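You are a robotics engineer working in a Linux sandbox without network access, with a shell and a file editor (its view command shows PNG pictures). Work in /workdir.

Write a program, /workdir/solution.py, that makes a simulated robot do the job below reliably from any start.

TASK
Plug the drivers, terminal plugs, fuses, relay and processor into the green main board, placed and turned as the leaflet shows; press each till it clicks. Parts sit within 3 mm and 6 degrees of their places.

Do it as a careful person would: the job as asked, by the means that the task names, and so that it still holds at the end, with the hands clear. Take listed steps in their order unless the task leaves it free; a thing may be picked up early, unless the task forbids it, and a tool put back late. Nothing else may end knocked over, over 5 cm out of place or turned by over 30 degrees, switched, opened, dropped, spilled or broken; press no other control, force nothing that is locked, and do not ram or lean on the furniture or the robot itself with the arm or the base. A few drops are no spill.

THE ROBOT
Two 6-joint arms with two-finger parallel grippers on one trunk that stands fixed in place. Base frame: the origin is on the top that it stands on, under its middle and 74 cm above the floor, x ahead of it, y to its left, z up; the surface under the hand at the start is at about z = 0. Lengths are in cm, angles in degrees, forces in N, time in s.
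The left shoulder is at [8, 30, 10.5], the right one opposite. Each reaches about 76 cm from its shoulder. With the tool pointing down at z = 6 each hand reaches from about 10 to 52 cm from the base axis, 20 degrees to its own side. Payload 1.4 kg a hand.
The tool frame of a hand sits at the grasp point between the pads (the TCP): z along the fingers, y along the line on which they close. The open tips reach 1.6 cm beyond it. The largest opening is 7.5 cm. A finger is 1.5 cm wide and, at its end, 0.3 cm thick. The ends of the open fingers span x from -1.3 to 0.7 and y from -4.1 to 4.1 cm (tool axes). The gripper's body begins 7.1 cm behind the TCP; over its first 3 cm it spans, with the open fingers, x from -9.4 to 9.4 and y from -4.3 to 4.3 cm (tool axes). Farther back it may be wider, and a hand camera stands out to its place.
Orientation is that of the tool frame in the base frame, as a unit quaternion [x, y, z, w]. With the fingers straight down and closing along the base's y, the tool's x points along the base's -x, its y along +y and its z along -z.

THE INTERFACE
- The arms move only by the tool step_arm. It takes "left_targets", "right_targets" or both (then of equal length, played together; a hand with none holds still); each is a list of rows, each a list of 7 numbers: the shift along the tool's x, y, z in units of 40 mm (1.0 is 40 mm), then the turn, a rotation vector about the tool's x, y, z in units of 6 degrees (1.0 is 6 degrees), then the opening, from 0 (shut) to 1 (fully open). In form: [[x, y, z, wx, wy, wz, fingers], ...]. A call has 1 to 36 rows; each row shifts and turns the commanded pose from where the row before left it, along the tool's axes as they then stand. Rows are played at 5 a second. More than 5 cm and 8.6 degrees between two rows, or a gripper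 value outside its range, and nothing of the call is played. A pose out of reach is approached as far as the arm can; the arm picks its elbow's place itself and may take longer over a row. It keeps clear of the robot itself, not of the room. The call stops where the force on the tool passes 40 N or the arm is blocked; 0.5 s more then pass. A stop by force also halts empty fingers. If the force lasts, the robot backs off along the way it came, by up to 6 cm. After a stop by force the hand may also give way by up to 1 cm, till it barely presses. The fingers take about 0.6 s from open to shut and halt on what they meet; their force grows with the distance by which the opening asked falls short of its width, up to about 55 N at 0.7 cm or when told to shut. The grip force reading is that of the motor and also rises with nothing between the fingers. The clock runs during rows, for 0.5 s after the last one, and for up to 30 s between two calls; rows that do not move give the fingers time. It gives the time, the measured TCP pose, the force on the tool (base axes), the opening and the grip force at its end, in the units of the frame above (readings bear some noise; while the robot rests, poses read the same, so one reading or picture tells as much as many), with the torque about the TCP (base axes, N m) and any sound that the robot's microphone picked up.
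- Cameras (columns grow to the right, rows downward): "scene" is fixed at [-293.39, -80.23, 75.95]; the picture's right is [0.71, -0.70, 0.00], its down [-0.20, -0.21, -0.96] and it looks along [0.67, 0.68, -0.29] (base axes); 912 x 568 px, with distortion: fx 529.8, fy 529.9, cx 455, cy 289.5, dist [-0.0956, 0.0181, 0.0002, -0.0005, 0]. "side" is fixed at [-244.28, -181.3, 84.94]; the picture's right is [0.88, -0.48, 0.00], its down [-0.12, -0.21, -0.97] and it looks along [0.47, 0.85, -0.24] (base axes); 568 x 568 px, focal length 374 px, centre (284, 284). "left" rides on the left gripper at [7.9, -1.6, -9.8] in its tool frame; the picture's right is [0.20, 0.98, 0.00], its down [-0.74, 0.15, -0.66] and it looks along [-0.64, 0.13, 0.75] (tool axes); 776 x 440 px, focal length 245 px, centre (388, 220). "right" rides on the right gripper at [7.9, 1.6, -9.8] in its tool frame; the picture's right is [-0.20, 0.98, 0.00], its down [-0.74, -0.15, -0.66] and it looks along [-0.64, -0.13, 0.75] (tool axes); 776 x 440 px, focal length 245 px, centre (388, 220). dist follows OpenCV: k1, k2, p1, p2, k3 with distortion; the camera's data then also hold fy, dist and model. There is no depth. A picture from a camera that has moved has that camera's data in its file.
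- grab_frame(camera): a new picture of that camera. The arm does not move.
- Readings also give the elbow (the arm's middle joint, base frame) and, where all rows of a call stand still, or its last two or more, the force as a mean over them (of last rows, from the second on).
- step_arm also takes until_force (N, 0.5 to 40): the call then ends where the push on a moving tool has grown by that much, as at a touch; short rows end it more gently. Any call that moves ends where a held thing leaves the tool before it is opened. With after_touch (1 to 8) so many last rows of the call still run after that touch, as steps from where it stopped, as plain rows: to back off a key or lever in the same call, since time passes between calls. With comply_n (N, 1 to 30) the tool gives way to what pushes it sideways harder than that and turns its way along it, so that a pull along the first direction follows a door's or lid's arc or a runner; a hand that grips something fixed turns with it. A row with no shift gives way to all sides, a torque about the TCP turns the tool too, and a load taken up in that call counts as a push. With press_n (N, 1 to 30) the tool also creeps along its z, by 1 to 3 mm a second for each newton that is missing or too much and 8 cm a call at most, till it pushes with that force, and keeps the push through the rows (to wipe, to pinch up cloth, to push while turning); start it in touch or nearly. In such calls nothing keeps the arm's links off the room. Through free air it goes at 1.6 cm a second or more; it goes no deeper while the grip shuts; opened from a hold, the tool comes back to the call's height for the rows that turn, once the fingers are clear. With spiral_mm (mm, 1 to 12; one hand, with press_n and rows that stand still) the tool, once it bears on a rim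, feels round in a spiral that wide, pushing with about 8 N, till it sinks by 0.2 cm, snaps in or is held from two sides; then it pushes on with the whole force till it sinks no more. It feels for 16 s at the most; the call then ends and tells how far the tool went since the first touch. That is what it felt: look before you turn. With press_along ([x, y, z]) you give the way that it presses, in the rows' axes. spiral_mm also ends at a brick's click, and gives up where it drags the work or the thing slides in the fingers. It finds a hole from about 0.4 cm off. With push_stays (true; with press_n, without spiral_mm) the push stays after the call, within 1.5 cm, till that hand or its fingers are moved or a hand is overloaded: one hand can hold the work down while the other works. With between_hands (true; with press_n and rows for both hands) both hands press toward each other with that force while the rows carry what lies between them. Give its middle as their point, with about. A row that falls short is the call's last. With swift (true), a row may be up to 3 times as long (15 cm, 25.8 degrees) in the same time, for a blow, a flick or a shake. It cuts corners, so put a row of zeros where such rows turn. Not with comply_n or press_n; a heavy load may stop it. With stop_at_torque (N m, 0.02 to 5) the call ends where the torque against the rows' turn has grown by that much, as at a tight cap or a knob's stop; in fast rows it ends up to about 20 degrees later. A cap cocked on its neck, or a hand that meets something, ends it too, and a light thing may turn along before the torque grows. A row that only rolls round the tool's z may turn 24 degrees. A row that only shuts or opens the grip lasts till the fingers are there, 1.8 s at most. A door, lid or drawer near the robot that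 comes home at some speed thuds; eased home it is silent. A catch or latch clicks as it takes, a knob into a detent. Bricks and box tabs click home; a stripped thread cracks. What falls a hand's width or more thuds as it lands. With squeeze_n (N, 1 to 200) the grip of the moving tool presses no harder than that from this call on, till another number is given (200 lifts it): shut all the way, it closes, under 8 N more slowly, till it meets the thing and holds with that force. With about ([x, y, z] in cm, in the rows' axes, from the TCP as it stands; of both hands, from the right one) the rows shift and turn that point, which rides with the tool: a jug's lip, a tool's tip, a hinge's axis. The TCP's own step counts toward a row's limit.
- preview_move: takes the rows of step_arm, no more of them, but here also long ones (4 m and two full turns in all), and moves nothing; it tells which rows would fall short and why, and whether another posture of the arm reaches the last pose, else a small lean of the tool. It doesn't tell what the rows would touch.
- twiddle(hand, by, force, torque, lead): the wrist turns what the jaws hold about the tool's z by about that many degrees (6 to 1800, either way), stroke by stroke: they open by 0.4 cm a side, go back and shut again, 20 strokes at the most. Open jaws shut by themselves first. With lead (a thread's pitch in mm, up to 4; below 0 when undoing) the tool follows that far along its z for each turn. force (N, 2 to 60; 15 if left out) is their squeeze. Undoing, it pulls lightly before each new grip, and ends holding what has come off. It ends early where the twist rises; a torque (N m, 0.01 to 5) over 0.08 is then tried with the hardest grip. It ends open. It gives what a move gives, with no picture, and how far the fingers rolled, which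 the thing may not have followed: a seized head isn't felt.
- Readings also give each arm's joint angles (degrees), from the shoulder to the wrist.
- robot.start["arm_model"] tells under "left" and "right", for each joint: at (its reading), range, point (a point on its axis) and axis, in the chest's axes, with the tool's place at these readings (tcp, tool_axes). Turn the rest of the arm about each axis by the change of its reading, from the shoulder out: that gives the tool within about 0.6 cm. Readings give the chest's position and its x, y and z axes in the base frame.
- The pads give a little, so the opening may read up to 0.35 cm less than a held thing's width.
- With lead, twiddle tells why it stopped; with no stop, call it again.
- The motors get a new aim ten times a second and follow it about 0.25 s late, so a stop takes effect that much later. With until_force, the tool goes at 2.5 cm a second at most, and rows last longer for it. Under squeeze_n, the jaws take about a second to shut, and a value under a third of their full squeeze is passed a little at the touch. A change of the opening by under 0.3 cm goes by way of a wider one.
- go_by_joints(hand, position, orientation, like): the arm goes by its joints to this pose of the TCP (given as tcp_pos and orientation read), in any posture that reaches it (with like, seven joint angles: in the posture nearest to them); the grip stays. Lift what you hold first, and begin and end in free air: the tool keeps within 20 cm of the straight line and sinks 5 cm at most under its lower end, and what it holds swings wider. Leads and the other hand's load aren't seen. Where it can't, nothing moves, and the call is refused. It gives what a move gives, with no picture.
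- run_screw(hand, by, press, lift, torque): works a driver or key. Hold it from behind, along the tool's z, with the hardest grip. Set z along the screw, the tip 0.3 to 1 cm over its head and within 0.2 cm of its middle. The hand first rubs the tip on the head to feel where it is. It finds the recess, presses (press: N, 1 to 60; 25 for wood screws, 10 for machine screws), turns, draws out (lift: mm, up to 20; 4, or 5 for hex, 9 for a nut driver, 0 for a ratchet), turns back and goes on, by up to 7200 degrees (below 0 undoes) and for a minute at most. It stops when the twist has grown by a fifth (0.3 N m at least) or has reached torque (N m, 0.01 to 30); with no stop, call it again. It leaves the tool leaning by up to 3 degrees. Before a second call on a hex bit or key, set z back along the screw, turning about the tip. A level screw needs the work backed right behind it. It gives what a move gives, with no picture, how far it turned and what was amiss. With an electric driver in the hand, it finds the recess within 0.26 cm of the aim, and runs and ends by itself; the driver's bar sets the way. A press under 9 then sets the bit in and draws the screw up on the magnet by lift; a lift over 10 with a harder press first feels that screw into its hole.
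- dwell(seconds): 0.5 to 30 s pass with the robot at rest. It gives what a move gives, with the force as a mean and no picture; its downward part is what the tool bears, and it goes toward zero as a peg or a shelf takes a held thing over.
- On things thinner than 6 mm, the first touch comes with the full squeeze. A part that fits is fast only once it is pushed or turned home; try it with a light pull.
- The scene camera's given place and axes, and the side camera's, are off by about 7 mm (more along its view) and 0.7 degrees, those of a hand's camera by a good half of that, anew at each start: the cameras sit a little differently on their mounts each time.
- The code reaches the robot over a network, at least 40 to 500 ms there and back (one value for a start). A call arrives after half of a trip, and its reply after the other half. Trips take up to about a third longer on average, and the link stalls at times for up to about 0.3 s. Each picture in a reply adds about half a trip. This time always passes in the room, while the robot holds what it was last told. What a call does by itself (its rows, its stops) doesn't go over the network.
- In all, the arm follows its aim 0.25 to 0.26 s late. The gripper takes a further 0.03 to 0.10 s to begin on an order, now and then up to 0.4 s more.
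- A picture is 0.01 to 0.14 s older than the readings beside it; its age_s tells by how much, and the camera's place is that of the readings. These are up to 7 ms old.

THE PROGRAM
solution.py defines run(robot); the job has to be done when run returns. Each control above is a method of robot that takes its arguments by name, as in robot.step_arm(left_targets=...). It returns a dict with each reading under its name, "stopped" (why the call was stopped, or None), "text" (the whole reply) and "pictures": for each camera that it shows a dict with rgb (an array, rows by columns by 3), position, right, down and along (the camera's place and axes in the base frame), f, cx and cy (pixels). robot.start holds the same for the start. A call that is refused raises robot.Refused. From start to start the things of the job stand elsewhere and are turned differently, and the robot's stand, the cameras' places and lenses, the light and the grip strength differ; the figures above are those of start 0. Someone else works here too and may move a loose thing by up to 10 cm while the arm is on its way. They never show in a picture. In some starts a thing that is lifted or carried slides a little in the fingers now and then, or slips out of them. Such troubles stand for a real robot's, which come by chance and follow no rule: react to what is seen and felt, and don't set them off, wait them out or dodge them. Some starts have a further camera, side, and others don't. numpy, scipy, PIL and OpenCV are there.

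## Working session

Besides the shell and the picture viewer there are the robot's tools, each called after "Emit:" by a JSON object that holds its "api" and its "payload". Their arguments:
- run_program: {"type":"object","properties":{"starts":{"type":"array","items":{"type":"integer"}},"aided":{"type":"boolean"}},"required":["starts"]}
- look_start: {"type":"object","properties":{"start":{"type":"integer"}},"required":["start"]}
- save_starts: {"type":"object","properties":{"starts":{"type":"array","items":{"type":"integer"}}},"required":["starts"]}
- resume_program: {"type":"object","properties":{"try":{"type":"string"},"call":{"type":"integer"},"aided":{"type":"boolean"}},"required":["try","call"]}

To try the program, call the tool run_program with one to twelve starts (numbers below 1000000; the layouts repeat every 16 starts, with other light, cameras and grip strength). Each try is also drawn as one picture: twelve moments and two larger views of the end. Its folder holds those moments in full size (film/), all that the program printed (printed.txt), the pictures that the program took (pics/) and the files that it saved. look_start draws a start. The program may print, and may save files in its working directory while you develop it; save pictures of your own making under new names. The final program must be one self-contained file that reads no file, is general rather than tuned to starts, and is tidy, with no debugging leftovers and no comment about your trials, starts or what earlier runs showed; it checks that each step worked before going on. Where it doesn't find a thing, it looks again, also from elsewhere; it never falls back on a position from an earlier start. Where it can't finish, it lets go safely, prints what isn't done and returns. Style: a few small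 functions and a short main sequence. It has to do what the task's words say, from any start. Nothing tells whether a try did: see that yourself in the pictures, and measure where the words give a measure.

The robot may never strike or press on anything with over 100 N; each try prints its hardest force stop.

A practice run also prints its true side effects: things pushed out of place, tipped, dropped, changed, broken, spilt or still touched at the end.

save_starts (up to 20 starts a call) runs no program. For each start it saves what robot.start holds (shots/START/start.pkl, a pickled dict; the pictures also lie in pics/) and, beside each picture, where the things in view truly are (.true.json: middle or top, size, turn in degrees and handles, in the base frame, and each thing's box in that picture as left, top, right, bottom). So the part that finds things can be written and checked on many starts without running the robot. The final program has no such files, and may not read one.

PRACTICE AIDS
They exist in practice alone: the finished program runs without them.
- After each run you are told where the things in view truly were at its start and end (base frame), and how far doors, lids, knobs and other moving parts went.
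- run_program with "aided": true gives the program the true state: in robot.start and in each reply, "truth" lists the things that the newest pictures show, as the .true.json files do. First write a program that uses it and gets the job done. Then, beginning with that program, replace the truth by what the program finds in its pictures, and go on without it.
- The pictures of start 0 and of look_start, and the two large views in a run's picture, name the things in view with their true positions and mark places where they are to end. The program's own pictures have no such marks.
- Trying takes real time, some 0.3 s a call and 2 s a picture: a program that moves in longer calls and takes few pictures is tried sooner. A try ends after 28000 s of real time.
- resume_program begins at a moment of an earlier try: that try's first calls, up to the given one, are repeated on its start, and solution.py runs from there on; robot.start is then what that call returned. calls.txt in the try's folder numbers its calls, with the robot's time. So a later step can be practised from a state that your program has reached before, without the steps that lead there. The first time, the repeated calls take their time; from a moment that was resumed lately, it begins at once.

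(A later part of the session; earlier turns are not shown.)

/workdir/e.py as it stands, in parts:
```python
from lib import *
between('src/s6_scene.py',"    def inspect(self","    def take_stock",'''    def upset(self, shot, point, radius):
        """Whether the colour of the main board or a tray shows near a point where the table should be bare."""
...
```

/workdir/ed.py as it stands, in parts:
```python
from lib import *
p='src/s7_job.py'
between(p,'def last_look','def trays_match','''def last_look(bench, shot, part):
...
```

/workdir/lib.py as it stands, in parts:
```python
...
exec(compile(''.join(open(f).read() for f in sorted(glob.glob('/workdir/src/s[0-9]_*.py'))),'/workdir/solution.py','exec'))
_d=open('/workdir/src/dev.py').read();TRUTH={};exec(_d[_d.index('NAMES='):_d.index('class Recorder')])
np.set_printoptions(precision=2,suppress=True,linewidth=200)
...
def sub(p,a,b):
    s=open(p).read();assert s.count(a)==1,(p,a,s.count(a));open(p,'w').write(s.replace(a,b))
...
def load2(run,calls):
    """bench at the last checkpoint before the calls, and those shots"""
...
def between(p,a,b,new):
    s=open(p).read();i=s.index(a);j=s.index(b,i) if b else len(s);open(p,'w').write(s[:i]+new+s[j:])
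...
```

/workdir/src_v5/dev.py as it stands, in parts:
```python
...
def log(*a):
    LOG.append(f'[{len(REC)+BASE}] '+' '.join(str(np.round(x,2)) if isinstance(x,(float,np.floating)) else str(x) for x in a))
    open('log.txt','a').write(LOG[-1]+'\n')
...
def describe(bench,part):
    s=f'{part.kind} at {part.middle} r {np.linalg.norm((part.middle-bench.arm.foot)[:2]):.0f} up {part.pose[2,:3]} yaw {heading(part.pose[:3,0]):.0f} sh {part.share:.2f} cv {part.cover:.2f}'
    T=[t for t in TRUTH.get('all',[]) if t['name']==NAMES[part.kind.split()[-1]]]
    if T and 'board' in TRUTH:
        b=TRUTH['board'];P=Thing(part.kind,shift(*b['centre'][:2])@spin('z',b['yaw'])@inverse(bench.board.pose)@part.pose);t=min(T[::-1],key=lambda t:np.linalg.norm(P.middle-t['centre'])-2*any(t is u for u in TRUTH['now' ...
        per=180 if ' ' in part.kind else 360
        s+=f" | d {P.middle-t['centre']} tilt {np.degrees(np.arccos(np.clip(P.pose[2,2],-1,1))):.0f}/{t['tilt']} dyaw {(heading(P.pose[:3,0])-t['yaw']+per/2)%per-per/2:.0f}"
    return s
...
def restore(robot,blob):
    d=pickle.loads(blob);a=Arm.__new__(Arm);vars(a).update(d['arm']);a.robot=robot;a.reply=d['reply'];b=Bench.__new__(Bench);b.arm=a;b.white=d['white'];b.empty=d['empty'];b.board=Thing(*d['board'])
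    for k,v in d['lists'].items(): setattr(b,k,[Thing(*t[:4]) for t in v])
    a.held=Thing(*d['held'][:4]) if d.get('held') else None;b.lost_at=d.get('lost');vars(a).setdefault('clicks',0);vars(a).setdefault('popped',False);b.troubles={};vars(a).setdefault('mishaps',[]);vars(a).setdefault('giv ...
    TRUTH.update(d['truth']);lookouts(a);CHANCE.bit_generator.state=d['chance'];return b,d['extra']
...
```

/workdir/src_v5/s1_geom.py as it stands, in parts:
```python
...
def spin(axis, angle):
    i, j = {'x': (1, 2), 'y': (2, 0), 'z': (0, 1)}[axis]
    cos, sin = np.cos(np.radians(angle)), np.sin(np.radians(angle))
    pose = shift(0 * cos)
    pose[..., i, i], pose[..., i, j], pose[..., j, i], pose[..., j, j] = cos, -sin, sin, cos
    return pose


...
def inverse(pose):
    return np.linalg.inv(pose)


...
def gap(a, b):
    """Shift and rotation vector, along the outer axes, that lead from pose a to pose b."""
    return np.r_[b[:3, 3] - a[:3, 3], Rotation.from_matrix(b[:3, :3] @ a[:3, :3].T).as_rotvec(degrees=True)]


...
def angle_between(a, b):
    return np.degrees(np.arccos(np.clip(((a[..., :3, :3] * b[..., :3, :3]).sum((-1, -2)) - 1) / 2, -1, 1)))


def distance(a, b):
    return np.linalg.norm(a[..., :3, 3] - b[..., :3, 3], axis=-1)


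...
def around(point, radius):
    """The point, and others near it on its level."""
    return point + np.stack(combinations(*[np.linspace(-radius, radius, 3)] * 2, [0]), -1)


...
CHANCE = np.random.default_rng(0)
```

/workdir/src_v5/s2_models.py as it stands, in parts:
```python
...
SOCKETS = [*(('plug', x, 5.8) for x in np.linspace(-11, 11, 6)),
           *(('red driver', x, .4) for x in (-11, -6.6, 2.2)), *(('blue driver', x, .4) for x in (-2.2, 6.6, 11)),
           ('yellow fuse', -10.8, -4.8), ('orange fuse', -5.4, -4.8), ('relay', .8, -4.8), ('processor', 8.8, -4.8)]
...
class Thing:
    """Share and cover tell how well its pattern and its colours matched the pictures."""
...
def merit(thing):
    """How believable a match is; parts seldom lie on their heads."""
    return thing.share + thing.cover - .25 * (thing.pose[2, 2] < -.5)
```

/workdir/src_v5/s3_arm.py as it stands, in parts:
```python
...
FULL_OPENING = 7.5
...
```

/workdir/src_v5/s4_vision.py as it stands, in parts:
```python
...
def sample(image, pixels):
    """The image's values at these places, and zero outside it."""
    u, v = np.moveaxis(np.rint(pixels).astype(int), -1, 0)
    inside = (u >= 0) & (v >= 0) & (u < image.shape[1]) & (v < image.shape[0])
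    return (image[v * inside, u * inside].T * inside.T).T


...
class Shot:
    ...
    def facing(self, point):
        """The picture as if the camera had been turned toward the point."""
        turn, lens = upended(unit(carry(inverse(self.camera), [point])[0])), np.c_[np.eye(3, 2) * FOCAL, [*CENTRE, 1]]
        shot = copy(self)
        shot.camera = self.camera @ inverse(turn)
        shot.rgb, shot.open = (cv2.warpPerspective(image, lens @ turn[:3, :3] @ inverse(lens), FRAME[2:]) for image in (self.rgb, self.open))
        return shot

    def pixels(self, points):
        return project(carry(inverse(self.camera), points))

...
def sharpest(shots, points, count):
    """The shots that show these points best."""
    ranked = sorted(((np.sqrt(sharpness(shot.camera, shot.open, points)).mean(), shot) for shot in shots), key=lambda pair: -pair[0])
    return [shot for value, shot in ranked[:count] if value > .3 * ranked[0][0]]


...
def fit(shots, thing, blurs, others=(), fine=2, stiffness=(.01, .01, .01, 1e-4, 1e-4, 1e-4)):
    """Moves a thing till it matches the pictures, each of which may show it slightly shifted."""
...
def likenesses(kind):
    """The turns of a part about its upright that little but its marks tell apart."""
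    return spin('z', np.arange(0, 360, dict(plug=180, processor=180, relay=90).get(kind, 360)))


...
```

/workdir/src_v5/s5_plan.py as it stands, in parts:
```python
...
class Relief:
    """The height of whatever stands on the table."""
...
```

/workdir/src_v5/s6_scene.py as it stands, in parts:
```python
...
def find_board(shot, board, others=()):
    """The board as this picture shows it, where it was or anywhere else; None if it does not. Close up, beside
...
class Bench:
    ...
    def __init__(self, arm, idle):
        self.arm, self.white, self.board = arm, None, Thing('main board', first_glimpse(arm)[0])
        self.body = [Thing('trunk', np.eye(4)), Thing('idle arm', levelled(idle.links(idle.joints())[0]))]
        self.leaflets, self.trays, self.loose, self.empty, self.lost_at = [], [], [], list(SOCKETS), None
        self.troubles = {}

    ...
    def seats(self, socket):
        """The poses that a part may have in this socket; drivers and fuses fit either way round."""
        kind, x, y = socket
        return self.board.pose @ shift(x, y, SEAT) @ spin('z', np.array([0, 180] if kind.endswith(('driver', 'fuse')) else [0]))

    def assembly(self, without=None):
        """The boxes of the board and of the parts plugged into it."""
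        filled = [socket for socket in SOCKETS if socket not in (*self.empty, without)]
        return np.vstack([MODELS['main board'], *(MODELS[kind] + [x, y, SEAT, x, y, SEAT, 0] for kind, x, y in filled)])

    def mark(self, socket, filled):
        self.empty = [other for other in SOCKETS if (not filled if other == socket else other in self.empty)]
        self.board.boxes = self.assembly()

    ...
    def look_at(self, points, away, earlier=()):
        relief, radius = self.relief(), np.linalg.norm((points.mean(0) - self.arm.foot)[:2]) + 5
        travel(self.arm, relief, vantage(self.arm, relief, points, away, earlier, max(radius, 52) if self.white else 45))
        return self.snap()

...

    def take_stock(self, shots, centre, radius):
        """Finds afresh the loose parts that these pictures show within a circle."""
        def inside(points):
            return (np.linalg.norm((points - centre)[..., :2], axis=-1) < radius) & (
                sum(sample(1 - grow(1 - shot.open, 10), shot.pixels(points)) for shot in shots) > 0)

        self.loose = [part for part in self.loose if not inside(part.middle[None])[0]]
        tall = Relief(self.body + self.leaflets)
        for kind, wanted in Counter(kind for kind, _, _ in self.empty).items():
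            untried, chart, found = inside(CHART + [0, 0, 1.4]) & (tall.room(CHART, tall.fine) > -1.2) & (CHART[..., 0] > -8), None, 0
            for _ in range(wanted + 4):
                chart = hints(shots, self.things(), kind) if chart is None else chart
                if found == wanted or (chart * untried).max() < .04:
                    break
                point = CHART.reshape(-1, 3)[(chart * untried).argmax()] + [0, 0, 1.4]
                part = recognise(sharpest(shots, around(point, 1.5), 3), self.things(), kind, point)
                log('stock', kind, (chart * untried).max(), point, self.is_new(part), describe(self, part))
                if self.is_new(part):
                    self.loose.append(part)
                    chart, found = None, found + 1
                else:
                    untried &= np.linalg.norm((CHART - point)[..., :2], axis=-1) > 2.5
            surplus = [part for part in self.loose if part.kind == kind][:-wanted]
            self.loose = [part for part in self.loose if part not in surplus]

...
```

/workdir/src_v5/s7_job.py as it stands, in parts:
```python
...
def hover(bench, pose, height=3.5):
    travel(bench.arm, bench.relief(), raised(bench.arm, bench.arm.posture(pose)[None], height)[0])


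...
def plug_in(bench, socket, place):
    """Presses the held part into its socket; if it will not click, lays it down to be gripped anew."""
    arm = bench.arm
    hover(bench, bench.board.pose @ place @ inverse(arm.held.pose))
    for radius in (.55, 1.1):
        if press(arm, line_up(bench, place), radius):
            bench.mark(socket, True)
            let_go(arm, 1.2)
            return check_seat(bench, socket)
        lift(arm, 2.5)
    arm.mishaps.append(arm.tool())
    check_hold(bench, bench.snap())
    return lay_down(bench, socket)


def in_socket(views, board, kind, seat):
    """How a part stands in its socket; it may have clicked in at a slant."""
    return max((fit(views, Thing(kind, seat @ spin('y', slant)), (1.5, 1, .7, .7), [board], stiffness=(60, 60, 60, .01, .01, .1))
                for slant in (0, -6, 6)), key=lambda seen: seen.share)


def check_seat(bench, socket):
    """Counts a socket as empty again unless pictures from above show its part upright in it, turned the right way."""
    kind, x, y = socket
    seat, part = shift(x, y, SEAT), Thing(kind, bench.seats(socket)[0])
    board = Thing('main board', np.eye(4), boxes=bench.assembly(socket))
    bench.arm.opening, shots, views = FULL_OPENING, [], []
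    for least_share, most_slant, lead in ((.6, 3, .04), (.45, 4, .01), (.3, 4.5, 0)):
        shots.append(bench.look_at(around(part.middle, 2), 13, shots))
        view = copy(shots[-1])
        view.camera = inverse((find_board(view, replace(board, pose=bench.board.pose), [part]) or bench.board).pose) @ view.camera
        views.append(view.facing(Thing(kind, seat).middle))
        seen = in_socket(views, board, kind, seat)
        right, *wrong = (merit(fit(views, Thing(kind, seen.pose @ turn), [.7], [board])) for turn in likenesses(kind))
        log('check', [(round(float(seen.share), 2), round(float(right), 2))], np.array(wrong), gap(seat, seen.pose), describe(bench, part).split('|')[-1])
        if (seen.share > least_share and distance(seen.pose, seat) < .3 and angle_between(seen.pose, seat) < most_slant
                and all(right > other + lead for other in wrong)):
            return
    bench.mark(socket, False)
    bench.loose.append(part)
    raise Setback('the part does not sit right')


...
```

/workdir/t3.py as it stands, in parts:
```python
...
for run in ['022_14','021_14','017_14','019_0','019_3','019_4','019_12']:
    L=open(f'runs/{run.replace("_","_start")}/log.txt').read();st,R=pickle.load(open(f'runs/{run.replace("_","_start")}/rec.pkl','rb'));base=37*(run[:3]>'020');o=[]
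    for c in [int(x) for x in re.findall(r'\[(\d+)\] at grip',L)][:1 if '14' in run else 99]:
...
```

View /workdir/pics/a.png

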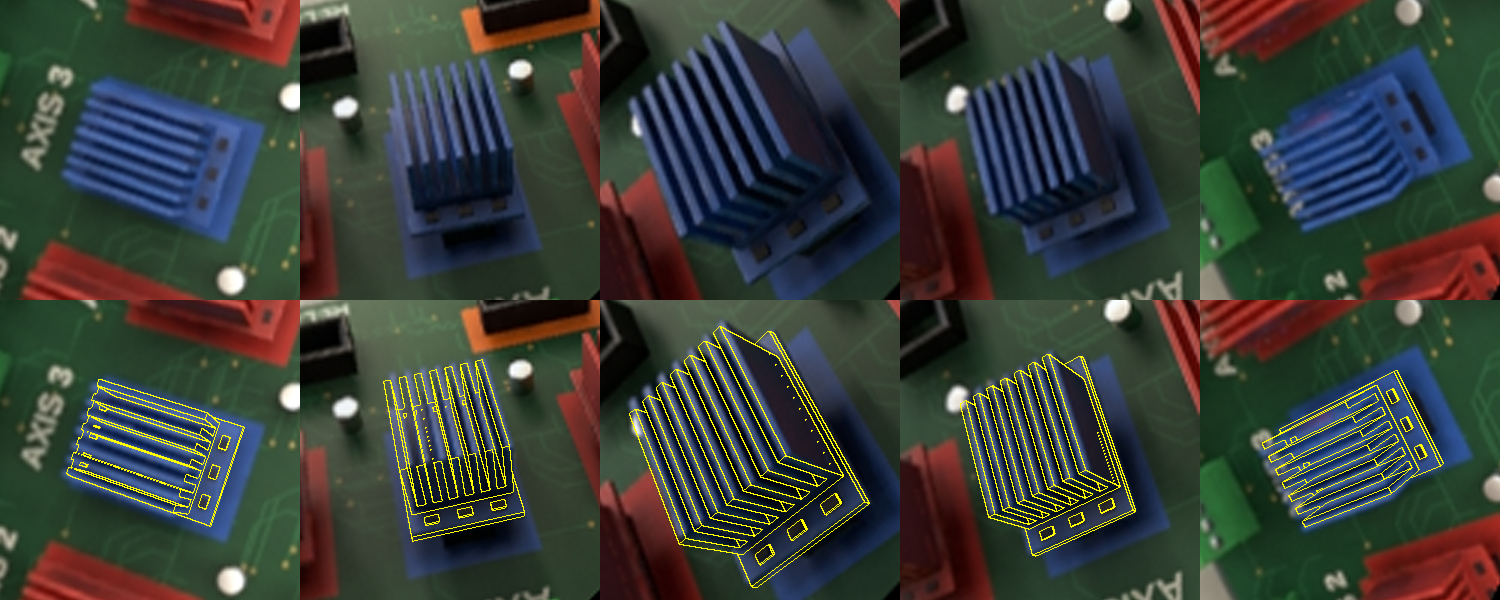

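```bash
cd /workdir && export OMP_NUM_THREADS=1; cat > /tmp/a.py <<'E'
from lib import *
between('src/s7_job.py','def in_socket','    bench.mark(socket, False)','''def check_seat(bench, socket):
    """Counts a socket as empty again unless pictures from above show its part upright in it, turned the right way."""
    part = Thing(socket[0], bench.seats(socket)[0])
    bench.arm.opening, shots = FULL_OPENING, []
    for least_share, most_slant, doubt in ((.6, 3, .04), (.45, 4, .01), (.3, 4.5, 0)):
        shots.append(bench.look_at(around(part.middle, 2), 13, shots))
        seen = bench.in_socket(shots, socket, doubt)
        log('check', round(float(seen.share), 2), gap(np.eye(4), inverse(part.pose) @ seen.pose), describe(bench, part).split('|')[-1])
        if seen.share > least_share and distance(seen.pose, part.pose) < .3 and angle_between(seen.pose, part.pose) < most_slant:
            return
''')
sub('src/s6_scene.py','''    def take_stock(''','''    def in_socket(self, shots, socket, doubt=0.):
        """The best match of a part that stands in this socket, maybe at a slant or turned the wrong way."""
        part, board, views = Thing(socket[0], self.seats(socket)[0]), replace(self.board, boxes=self.assembly(socket)), []
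        for shot in map(copy, shots):
            shot.camera = board.pose @ inverse((find_board(shot, board, [part]) or board).pose) @ shot.camera
            views.append(shot.facing(part.middle))
        part = max((fit(views, Thing(part.kind, part.pose @ spin('y', slant)), (1.5, 1, .7, .7), [board], stiffness=(60, 60, 60, .01, .01, .1))
                    for slant in (0, -6, 6)), key=lambda seen: seen.share)
        poses = part.pose @ likenesses(part.kind)
        right, *wrong = (merit(fit(views, Thing(part.kind, pose), [.7], [board])) for pose in poses)
        return replace(part, pose=poses[np.argmax([right - doubt, *wrong])])

    def take_stock(''')
sub('src/s6_scene.py','''        tall = Relief(self.body + self.leaflets)
''','''        for socket in self.empty:
            points = around(self.seats(socket)[0, :3, 3], 1.5)
            if socket in self.tried and inside(points).any() and (part := self.in_socket(sharpest(shots, points, 3), socket)).share > .4:
                self.loose.append(part)
                log('in socket', describe(self, part))
        tall = Relief(self.body + self.leaflets)
''')
sub('src/s6_scene.py','self.troubles = {}','self.tried, self.troubles = set(), {}')
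sub('src/dev.py','b.troubles={};','b.troubles={};b.tried=set();')
sub('src/s7_job.py','''    hover(bench, bench.board.pose @ place @ inverse(arm.held.pose))
''','''    hover(bench, bench.board.pose @ place @ inverse(arm.held.pose))
    bench.tried.add(socket)
''')
E
python3 - < /tmp/a.py; cat > /tmp/a.py <<'E'
from lib import *
E=[];F=[]
for run in ('040_36','040_37','040_34','037_27'):
    L=open(f'runs/{run.replace("_","_start")}/log.txt').read().split('\n')
    C=[int(l[1:l.index(']')]) for l in L if '] check ' in l][:24]
    for c in C[1::2]:
        b,(s,)=load2(run,[c]);b.trays=[]
        for so in SOCKETS:
            p=b.seats(so)[0,:3,3];d=np.linalg.norm(s.camera[:3,3]-p)
            T=[t for t in s.truth if 'centre' in t and 'board' not in t['name'] and t['centre'][2]>2.9]
            if so in b.empty and so!=b.empty[0] and sample(s.open,s.pixels(around(p,2))).all() and CHANCE.random()<.45:
                x=b.in_socket([s],so);E.append((so[0],round(float(x.share),2),round(float(x.cover),2),round(d)))
for k in dict.fromkeys(s[0] for s in SOCKETS): print(k,[e[1:] for e in sorted(E,key=lambda e:-e[1]) if e[0]==k][:5],sum(e[0]==k for e in E))
for cs in ([342,344],[787,789],[821,823],[872,874]):
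    b,S=load2('040_36',cs);x=b.in_socket(S,SOCKETS[9]);print(x.share,x.cover,gap(b.seats(SOCKETS[9])[0],x.pose))
E
python3 - < /tmp/a.py
```

```text
plug [(0.31, -0.45, 24), (0.28, -0.12, 32), (0.14, -0.15, 28), (0.11, -0.15, 22), (0.1, -0.22, 20)] 5
red driver [(0.38, -0.56, 19), (0.22, -0.69, 21), (0.12, -0.44, 18), (0.1, -0.53, 15), (0.08, -0.56, 27)] 5
blue driver [(0.56, 0.11, 16), (0.48, -0.67, 23), (0.38, -0.39, 26), (0.36, -0.37, 19), (0.35, -0.53, 20)] 17
yellow fuse [(0.61, -0.27, 19), (0.42, -0.39, 34), (0.09, -0.82, 28), (-0.07, -1.06, 33), (-0.1, -0.93, 27)] 10
orange fuse [(0.17, -1.15, 24), (0.13, -0.51, 18), (-0.13, -0.77, 17), (-0.28, -1.02, 29), (-0.41, -0.57, 22)] 6
relay [(0.1, -0.53, 18), (0.07, -0.46, 19), (-0.08, -0.46, 24), (-0.52, -0.33, 20), (-0.53, -0.56, 26)] 7
processor [(0.26, 0.26, 32), (0.22, -0.37, 28), (0.06, 0.16, 26)] 3
0.50912106 0.08498525496689002 [-0.01 -0.01  0.01 -3.23 -2.92 -0.59]
0.6943371 0.11013285946309291 [0.   0.01 0.01 0.27 0.98 0.72]
0.45149073 0.03978127102453884 [-0.01 -0.01  0.04 -0.08  0.78 -0.04]
0.7175779 0.1108035687853455 [-0.   -0.   -0.01  0.04  0.94  0.16]
```

```bash
cd /workdir && wc src/*.py && cat src/s7_job.py
```

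```text
    70    297   4944 src/dev.py
    56    117   2663 src/kin0.py
   105    416   3248 src/s1_geom.py
   136    908   5918 src/s2_models.py
   219   1575  12690 src/s3_arm.py
   357   2590  20515 src/s4_vision.py
   300   2425  18476 src/s5_plan.py
   226   1448  12549 src/s6_scene.py
   397   2040  17819 src/s7_job.py
    95    209   5694 src/vis0.py
  1961  12025 104516 total


# ---------------------------------------------------------------- handling a part

EMPTY = .3


def grounded(part, relief):
    """The part exactly at rest on the table or a tray, if it nearly is so."""
    ups = rests(part.kind) @ part.pose[:3, :3].T
    tilt = np.degrees(np.cross(ups[ups[:, 2].argmax()], (0, 0, 1)))
    level = replace(part, pose=shift(*part.middle) @ from_vector(np.r_[0, 0, 0, tilt]) @ shift(*-part.middle) @ part.pose)
    rise = min(part.middle[2] - relief.room(part.middle[None], relief.fine)[0], 1) - level.corners[..., 2].min()
    if np.linalg.norm(tilt) < 8 and abs(rise) < .5:
        return replace(level, pose=shift(z=rise) @ level.pose)
    return replace(part, pose=shift(z=max(-part.corners[..., 2].min(), 0)) @ part.pose)


def squared(held):
    """The part turned and shifted as flat jaws do it."""
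    axis = np.abs(held.pose[1, :3]).argmax()
    tilt = np.degrees(np.arcsin(np.cross(held.pose[:3, axis] * np.sign(held.pose[1, axis]), (0, 1, 0))))
    return Thing(held.kind, shift(*held.middle * [1, 0, 1]) @ from_vector(np.r_[0, 0, 0, tilt]) @ shift(*-held.middle) @ held.pose)


def in_fingers(shot, held, slide=None):
    """How the part sits in the tool frame. One picture tells little about its pitch and its distance, so the
    pitch is kept firmly, and the distance too unless the part is taken to have slid by some length."""
    view, along_view = copy(shot), spin('y', 38) @ shift(*-held.middle)
    view.camera = along_view @ shot.arm.mount()
    centred = Thing(held.kind, shift(slide or 0) @ along_view @ squared(held).pose @ shift(z=held.size[2] / 2),
                    boxes=held.boxes - np.array([0, 0, 1, 0, 0, 1, 0]) * held.size[2] / 2)
    seen = fit([view], centred, (4, 3, 2, 1.5, 1, 1, .7, .7), stiffness=(1, 60, 80 if slide is None else 8, 1, 1, 1))
    return Thing(held.kind, inverse(along_view) @ seen.pose @ shift(z=-held.size[2] / 2), seen.share, seen.cover)


def check_hold(bench, shot):
    """Makes sure that the part is still in the fingers, and follows it if it has slid there."""
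    arm, held = bench.arm, bench.arm.held
    if arm.width() < EMPTY:
        arm.fail('the fingers hold nothing')
    seen = in_fingers(shot, held)
    moved = np.linalg.norm(np.cross(seen.middle - held.middle, arm.mount()[:3, 2]))
    log('hold', seen.middle - held.middle, 'moved', moved, 'share', seen.share, 'width', arm.width(), in_hand(bench, seen))
    if seen.share > .3 and (moved > .07 or not held.share):
        arm.held = seen
    if seen.share < .45 or moved > .2:
        slid = max((in_fingers(shot, held, slide) for slide in (-.8, -.4, 0, .4, .8)), key=merit)
        log('hold slid', slid.middle - held.middle, slid.share, slid.cover - seen.cover)
        if slid.share > max(seen.share + .1, .45) and slid.cover > seen.cover - .05:
            arm.held = slid


def lift(arm, height):
    arm.follow(raised(arm, np.tile(arm.joints(), (4, 1)), np.linspace(.25, 1, 4) * height), stride=1.5)


def hover(bench, pose, height=3.5):
    travel(bench.arm, bench.relief(), raised(bench.arm, bench.arm.posture(pose)[None], height)[0])


def lower(arm, pose, height=.3):
    arm.follow(raised(arm, np.tile(arm.posture(pose), (4, 1)), np.array([3, 2, 1, height])), stride=1.)


def last_look(bench, shot, part):
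    """The part as the hand sees it from just above; None if it is not there."""
    def match(pose, blurs):
        return fit([view], Thing(part.kind, pose), blurs, bench.things(part), stiffness=(8, 8, 20, .5, .5, .02))

    view = shot.facing(part.middle)
    offsets = np.stack(combinations((-.7, 0, .7), (-1.2, -.6, 0, .6, 1.2)), 1) @ view.camera[:3, :2].T
    rough = max((match(shift(*offset) @ part.pose, (4, 3, 2, 1.5)) for offset in offsets),
                key=lambda seen: merit(seen) - distance(seen.pose, part.pose) / 20)
    seen = match(rough.pose, (2, 1.5, 1, 1, .7))
    log('last look', gap(part.pose, seen.pose), describe(bench, seen))
    return seen if seen.share > .65 or (seen.cover > -.08 and seen.share + seen.cover > .3) else None


def trays_match(bench, shot, part):
    """How well the trays, lying where they did, match the picture round a part."""
    window = shot.window(part, 130)
    usable = np.float32(crop(shot.open, window) > grow(np.uint8(render([part], shot.camera, window)[1] >= 0), 4))
    both = np.float32(np.dstack([render(bench.trays, shot.camera, window)[1] // 3 == PAINT['teal'], crop(shot.likeness('teal'), window)]))
    drawn, seen = (smooth(both, usable, 3) - smooth(both, usable, 16))[usable > 0].T
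    log('trays', (drawn @ seen + 40) / (np.linalg.norm(drawn) * np.linalg.norm(seen) + 40), drawn @ drawn, seen @ seen)
    return (drawn @ seen + 40) / (np.linalg.norm(drawn) * np.linalg.norm(seen) + 40)


def prise(bench, gripped):
    """Levers a caught part out by tipping it over sideways, as far as the hand has room."""
    arm, part = bench.arm, gripped @ bench.arm.held.pose
    hinge = shift(*part[:3, 3]) @ spin('z', heading(gripped[:3, 1]))
    tipped = hinge @ spin('y', np.arange(-70, 71, 5)) @ inverse(hinge) @ part
    tipped = shift(z=part[2, 3] - carry(tipped, corners(arm.held.boxes).reshape(-1, 3))[..., 2].min(1)) @ tipped
    poses = tipped @ inverse(arm.held.pose)
    arm.slide(poses[np.argmin(hindrance(arm, bench.relief(), shift(z=.8) @ poses, arm.width()) + 60 * np.abs(tipped[:, 2, 2]))])
    log('prised', gap(gripped, arm.tool()), arm.reply[arm.name + '_ft_force'], arm.width())


def draw_out(bench, match):
    """Lifts the part just gripped. If the trays then match the picture much worse than before, its tray has come
    up with it: both are set down again and the part is freed."""
    arm = bench.arm
    for first in (True, False):
        gripped = arm.tool()
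        lift(arm, 5)
        shot = bench.snap()
        if match < .4 or trays_match(bench, shot, replace(arm.held, pose=arm.tool() @ arm.held.pose)) > match / 2:
            return check_hold(bench, shot)
        lower(arm, gripped, 0)
        if first:
            prise(bench, gripped)
    bench.loose.append(Thing(arm.held.kind, gripped @ arm.held.pose))
    let_go(arm, 2)
    bench.resurvey([bench.sight_board()])
    raise Setback('the part is caught in its tray')


def pick(bench, part, pose, opening):
    arm = bench.arm
    arm.opening = opening
    hover(bench, pose)
    shot = bench.snap()
    seen = last_look(bench, shot, part)
    if not seen:
        bench.lost_at = part.middle
        arm.fail('the part is no longer where it was')
    on_tray = bench.follow_trays(shot, seen)
    pose = shift(*(seen.middle - part.middle)) @ pose
    if arm.leeway(pose) < -2:
        arm.fail('the part is just out of reach')
    lower(arm, pose)
    if arm.settle(pose, .15) > .7:
        arm.fail('something is in the way of the fingers')
    log('at grip', gap(pose, arm.tool()))
    arm.held = squared(Thing(part.kind, inverse(arm.tool()) @ seen.pose))
    bench.loose.remove(part)
    arm.grip(0)
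    draw_out(bench, on_tray and trays_match(bench, shot, seen))


def rake(bench, part, start, way):
    arm = bench.arm
    arm.opening = 0
    hover(bench, start)
    lower(arm, start)
    arm.settle(shift(z=.3) @ start, 1)
    strokes = np.r_[0, 0, 0, np.linspace(0, 1, 12)]
    arm.bear(shift(*np.outer(way, strokes)) @ start, start[:3, 3], np.minimum(np.arange(len(strokes)), 1.5))
    log('raked', gap(start, arm.tool()))
    lift(arm, 4)
    arm.mishaps.append(start)
    part.pose, part.share = shift(*way / 2) @ part.pose, 0


def search(bench, kind):
    """Looks for a part that has gone astray: where it was lost, all over the table, then closely on the board."""
    if bench.lost_at is not None:
        point, bench.lost_at = np.r_[bench.lost_at[:2], 1.5], None
        bench.inspect(point, 13, 3)
    if not bench.parts(kind):
        bench.resurvey([bench.sight_board()])
    for x in (-9, 0, 9):
        if not bench.parts(kind):
            bench.inspect(carry(bench.board.pose, [(x, 0, 2)])[0], 11)
    if not bench.parts(kind):
        raise Setback(f'no {kind} is in sight')


def plan_pick(bench, part, socket):
    outlook = bench.outlook(part, socket)
    part.pose = grounded(part, outlook.relief).pose
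    return plan_grip(bench.arm, bench.relief(), part, outlook)


def close_look(bench, part):
    """The part as it shows from nearby. If someone has moved it, other things may have moved too."""
    bench.inspect(part.middle, 7)
    near = [other for other in bench.parts(part.kind) if np.linalg.norm(other.middle - part.middle) < (2.5 if part.share else 7)]
    if near:
        return min(near, key=lambda other: np.linalg.norm(other.middle - part.middle))
    if part.share:
        bench.resurvey([bench.sight_board()])
    else:
        bench.lost_at = part.middle
    raise Setback('the part is no longer where it was')


def fetch(bench, socket):
    """Takes the handiest part for a socket; else takes away what is in the way, or rakes it to a better place."""
    bench.arm.opening = FULL_OPENING
    search(bench, socket[0])
    part = close_look(bench, min(bench.parts(socket[0]), key=lambda part: plan_pick(bench, part, socket)[0]))
    _, risk, *grip = plan_pick(bench, part, socket)
    if risk < RISKY:
        return pick(bench, part, *grip)
    cost, *stroke = plan_rake(bench.arm, bench.relief(part), part)
    options = [(risk + 15, pick, part, *grip), (cost, rake, part, *stroke)]
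    for other in bench.loose:
        apart = np.linalg.norm(other.middle - part.middle)
        if other is not part and apart < 12:
            _, risk, *grip = plan_pick(bench, other, socket)
            options.append((risk - 30 if apart < 6.5 and risk < RISKY else max(risk, 70) + apart, pick, other, *grip))
    cost, action, *plan = min(options, key=lambda option: option[0])
    if cost > IMPOSSIBLE:
        bench.arm.mishaps = []
        raise Setback('the fingers cannot get at the part')
    return action(bench, *plan)


def let_go(arm, slack):
    arm.grip(arm.width() + slack)
    arm.held = None
    lift(arm, 4)


def lay_down(bench, socket):
    arm = bench.arm
    pose = plan_rest(arm, free_spots(arm, bench.relief(), bench.things()), bench.outlook(arm.held, socket))
    hover(bench, pose @ inverse(arm.held.pose))
    check_hold(bench, bench.snap())
    target = pose @ inverse(arm.held.pose)
    lower(arm, target, .5)
    arm.settle(shift(z=.05) @ target, .3)
    bench.loose.append(Thing(arm.held.kind, pose))
    arm.given_up.append(arm.held)
    let_go(arm, 2)
    log('laid', describe(bench, bench.loose[-1]))


# ---------------------------------------------------------------- plugging a part in

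def best_seat(bench, socket):
    """The pose, in the board's frame, in which the held part can be plugged in; None if there is none."""
    arm, seats = bench.arm, bench.seats(socket)
    cost = seating_cost(arm, bench.relief(), seats, inverse(arm.held.pose)[None], arm.width(), .1)[:, 0]
    square = any(-.25 < width - arm.width() < .5 for width in np.ptp(arm.held.corners[[0, 2 % len(arm.held.boxes)], :, 1], axis=1))
    log('seat', cost, square, arm.posture(seats[cost.argmin()] @ inverse(arm.held.pose)).round())
    return inverse(bench.board.pose) @ seats[cost.argmin()] if square and cost.min() < 40 else None


def sight_socket(bench, place):
    """The tool's pose with the part seated, from one picture of both."""
    arm, shot = bench.arm, bench.snap()
    check_hold(bench, shot)
    part = replace(arm.held, pose=arm.tool(shot.joints) @ arm.held.pose)
    board = find_board(shot, bench.board, [part])
    if not board or distance(board.pose @ place, bench.board.pose @ place) > 1.5:
        arm.mishaps.append(arm.tool())
        bench.sight_board()
        raise Setback('the main board has moved')
    log('sight', gap(place, inverse(board.pose) @ part.pose), board.share, describe(bench, replace(part, pose=bench.board.pose @ inverse(board.pose) @ part.pose)).split('|')[-1])
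    return board.pose @ place @ inverse(arm.held.pose)


def line_up(bench, place):
    """Brings the part's tongue just over its socket; gives the tool's pose with the part seated."""
    arm, seated = bench.arm, sight_socket(bench, place)
    for _ in range(3):
        if arm.settle(shift(z=TONGUE + .5) @ seated, .15) > .7:
            arm.fail('something is in the way of the hand')
        seated = sight_socket(bench, place)
        if distance(arm.tool(), shift(z=TONGUE + .5) @ seated) < .35:
            break
    return seated


def press(arm, seated, radius):
    """Sets the tongue on the socket, circles till it has found the mouth, and presses till the part clicks."""
    clicks, tongue = arm.clicks, (seated @ arm.held.pose)[:3, 3]
    radii = np.r_[0, 0, 0, 0, np.linspace(.25, radius, int(36 * radius ** 2)), .3, 0]
    height = np.maximum(TONGUE + .25 - .2 * np.arange(len(radii)), TONGUE - .25)
    circles = shift(*radii * spin('z', 52 * np.arange(len(radii)))[:, :2, 0].T, height)
    with suppress(Setback):
        arm.bear(circles @ seated, tongue, np.clip(np.arange(len(radii)) - 1, 0, 2.5))
        for force in (5, 10, 15, 20):
            clicked = arm.clicks > clicks
            arm.bear(shift(z=[0, 0, -.1]) @ seated, tongue, force + np.array([-3, -1.5, 0]))
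            log('press', force, arm.reply[arm.name + '_ft_force'], gap(seated, arm.tool()))
            if clicked:
                break
    arm.play([nudge(arm.aim, gap(arm.aim, arm.reading()) * share) for share in (.5, 1, 1)])
    return arm.clicks > clicks


def plug_in(bench, socket, place):
    """Presses the held part into its socket; if it will not click, lays it down to be gripped anew."""
    arm = bench.arm
    hover(bench, bench.board.pose @ place @ inverse(arm.held.pose))
    bench.tried.add(socket)
    for radius in (.55, 1.1):
        if press(arm, line_up(bench, place), radius):
            bench.mark(socket, True)
            let_go(arm, 1.2)
            return check_seat(bench, socket)
        lift(arm, 2.5)
    arm.mishaps.append(arm.tool())
    check_hold(bench, bench.snap())
    return lay_down(bench, socket)


def check_seat(bench, socket):
    """Counts a socket as empty again unless pictures from above show its part upright in it, turned the right way."""
    part = Thing(socket[0], bench.seats(socket)[0])
    bench.arm.opening, shots = FULL_OPENING, []
    for least_share, most_slant, doubt in ((.6, 3, .04), (.45, 4, .01), (.3, 4.5, 0)):
        shots.append(bench.look_at(around(part.middle, 2), 13, shots))
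        seen = bench.in_socket(shots, socket, doubt)
        log('check', round(float(seen.share), 2), gap(np.eye(4), inverse(part.pose) @ seen.pose), describe(bench, part).split('|')[-1])
        if seen.share > least_share and distance(seen.pose, part.pose) < .3 and angle_between(seen.pose, part.pose) < most_slant:
            return
    bench.mark(socket, False)
    bench.loose.append(part)
    raise Setback('the part does not sit right')


# ---------------------------------------------------------------- the job

ROUNDS, STEPS, TIME_PER_SOCKET, TIME_IN_ALL = 3, 24, 700, 8000


@contextmanager
def attempt(bench, socket):
    """Notes what goes wrong in a step, so that the job can go on."""
    try:
        yield
    except (Setback, ValueError, bench.arm.robot.Refused) as setback:
        log('SETBACK', setback, '' if isinstance(setback, Setback) else traceback.format_exc())
        bench.troubles[socket] = setback


def review(bench):
    """Looks once more at all parts that went in, in case one has been knocked since."""
    bench.arm.popped = False
    log('review')
    for socket in SOCKETS:
        if socket not in bench.empty and not bench.arm.held:
            with attempt(bench, socket):
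                check_seat(bench, socket)


def next_step(bench, socket):
    arm = bench.arm
    if arm.held and arm.balks:
        arm.grip(0)
    if arm.held and arm.width() < EMPTY:
        arm.held, bench.lost_at = None, arm.tool()[:3, 3]
    if not bench.white:
        bench.survey()
    elif not arm.held and arm.popped:
        review(bench)
    elif not arm.held:
        fetch(bench, socket)
    elif arm.held.kind == socket[0] and (place := best_seat(bench, socket)) is not None:
        plug_in(bench, socket, place)
    else:
        lay_down(bench, socket)


def fill(bench, socket):
    """Works on one socket till its part is in, or too much has been spent on it."""
    bench.arm.mishaps, bench.arm.given_up = [], []
    deadline = min(bench.arm.reply['t'] + TIME_PER_SOCKET, TIME_IN_ALL)
    for _ in range(STEPS):
        if socket not in bench.empty or bench.arm.reply['t'] > deadline:
            return
        with attempt(bench, socket):
            log(checkpoint(bench), socket)
            next_step(bench, socket)


def finish(bench):
    """Lays down what is still held, draws the hand clear and tells what is left undone."""
    arm = bench.arm
    with suppress(Setback, ValueError, arm.robot.Refused):
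        if arm.held:
            lay_down(bench, bench.empty[0])
        arm.follow(raised(arm, arm.joints()[None], max(14 - arm.tool()[2, 3], 0)))
    for socket in bench.empty:
        print(f'Not done: the {socket[0]} for socket {SOCKETS.index(socket) + 1};', bench.troubles.get(socket, 'it did not go in'))
    print(f'{len(SOCKETS) - len(bench.empty)} of {len(SOCKETS)} parts are plugged in.')
    log('RESULT', verdict(bench))


def run(robot):
    idle, arm = sorted((Arm(robot, name) for name in ('left', 'right')), key=lambda arm: first_glimpse(arm)[1])
    with suppress(Setback):
        idle.follow(raised(idle, idle.joints()[None], 0, min(0, 21 - np.linalg.norm((idle.aim[:3, 3] - idle.foot)[:2]))))
    bench = Bench(arm, idle)
    for _ in range(ROUNDS):
        for socket in SOCKETS:
            fill(bench, socket)
        review(bench)
        if not bench.empty:
            break
    finish(bench)
```

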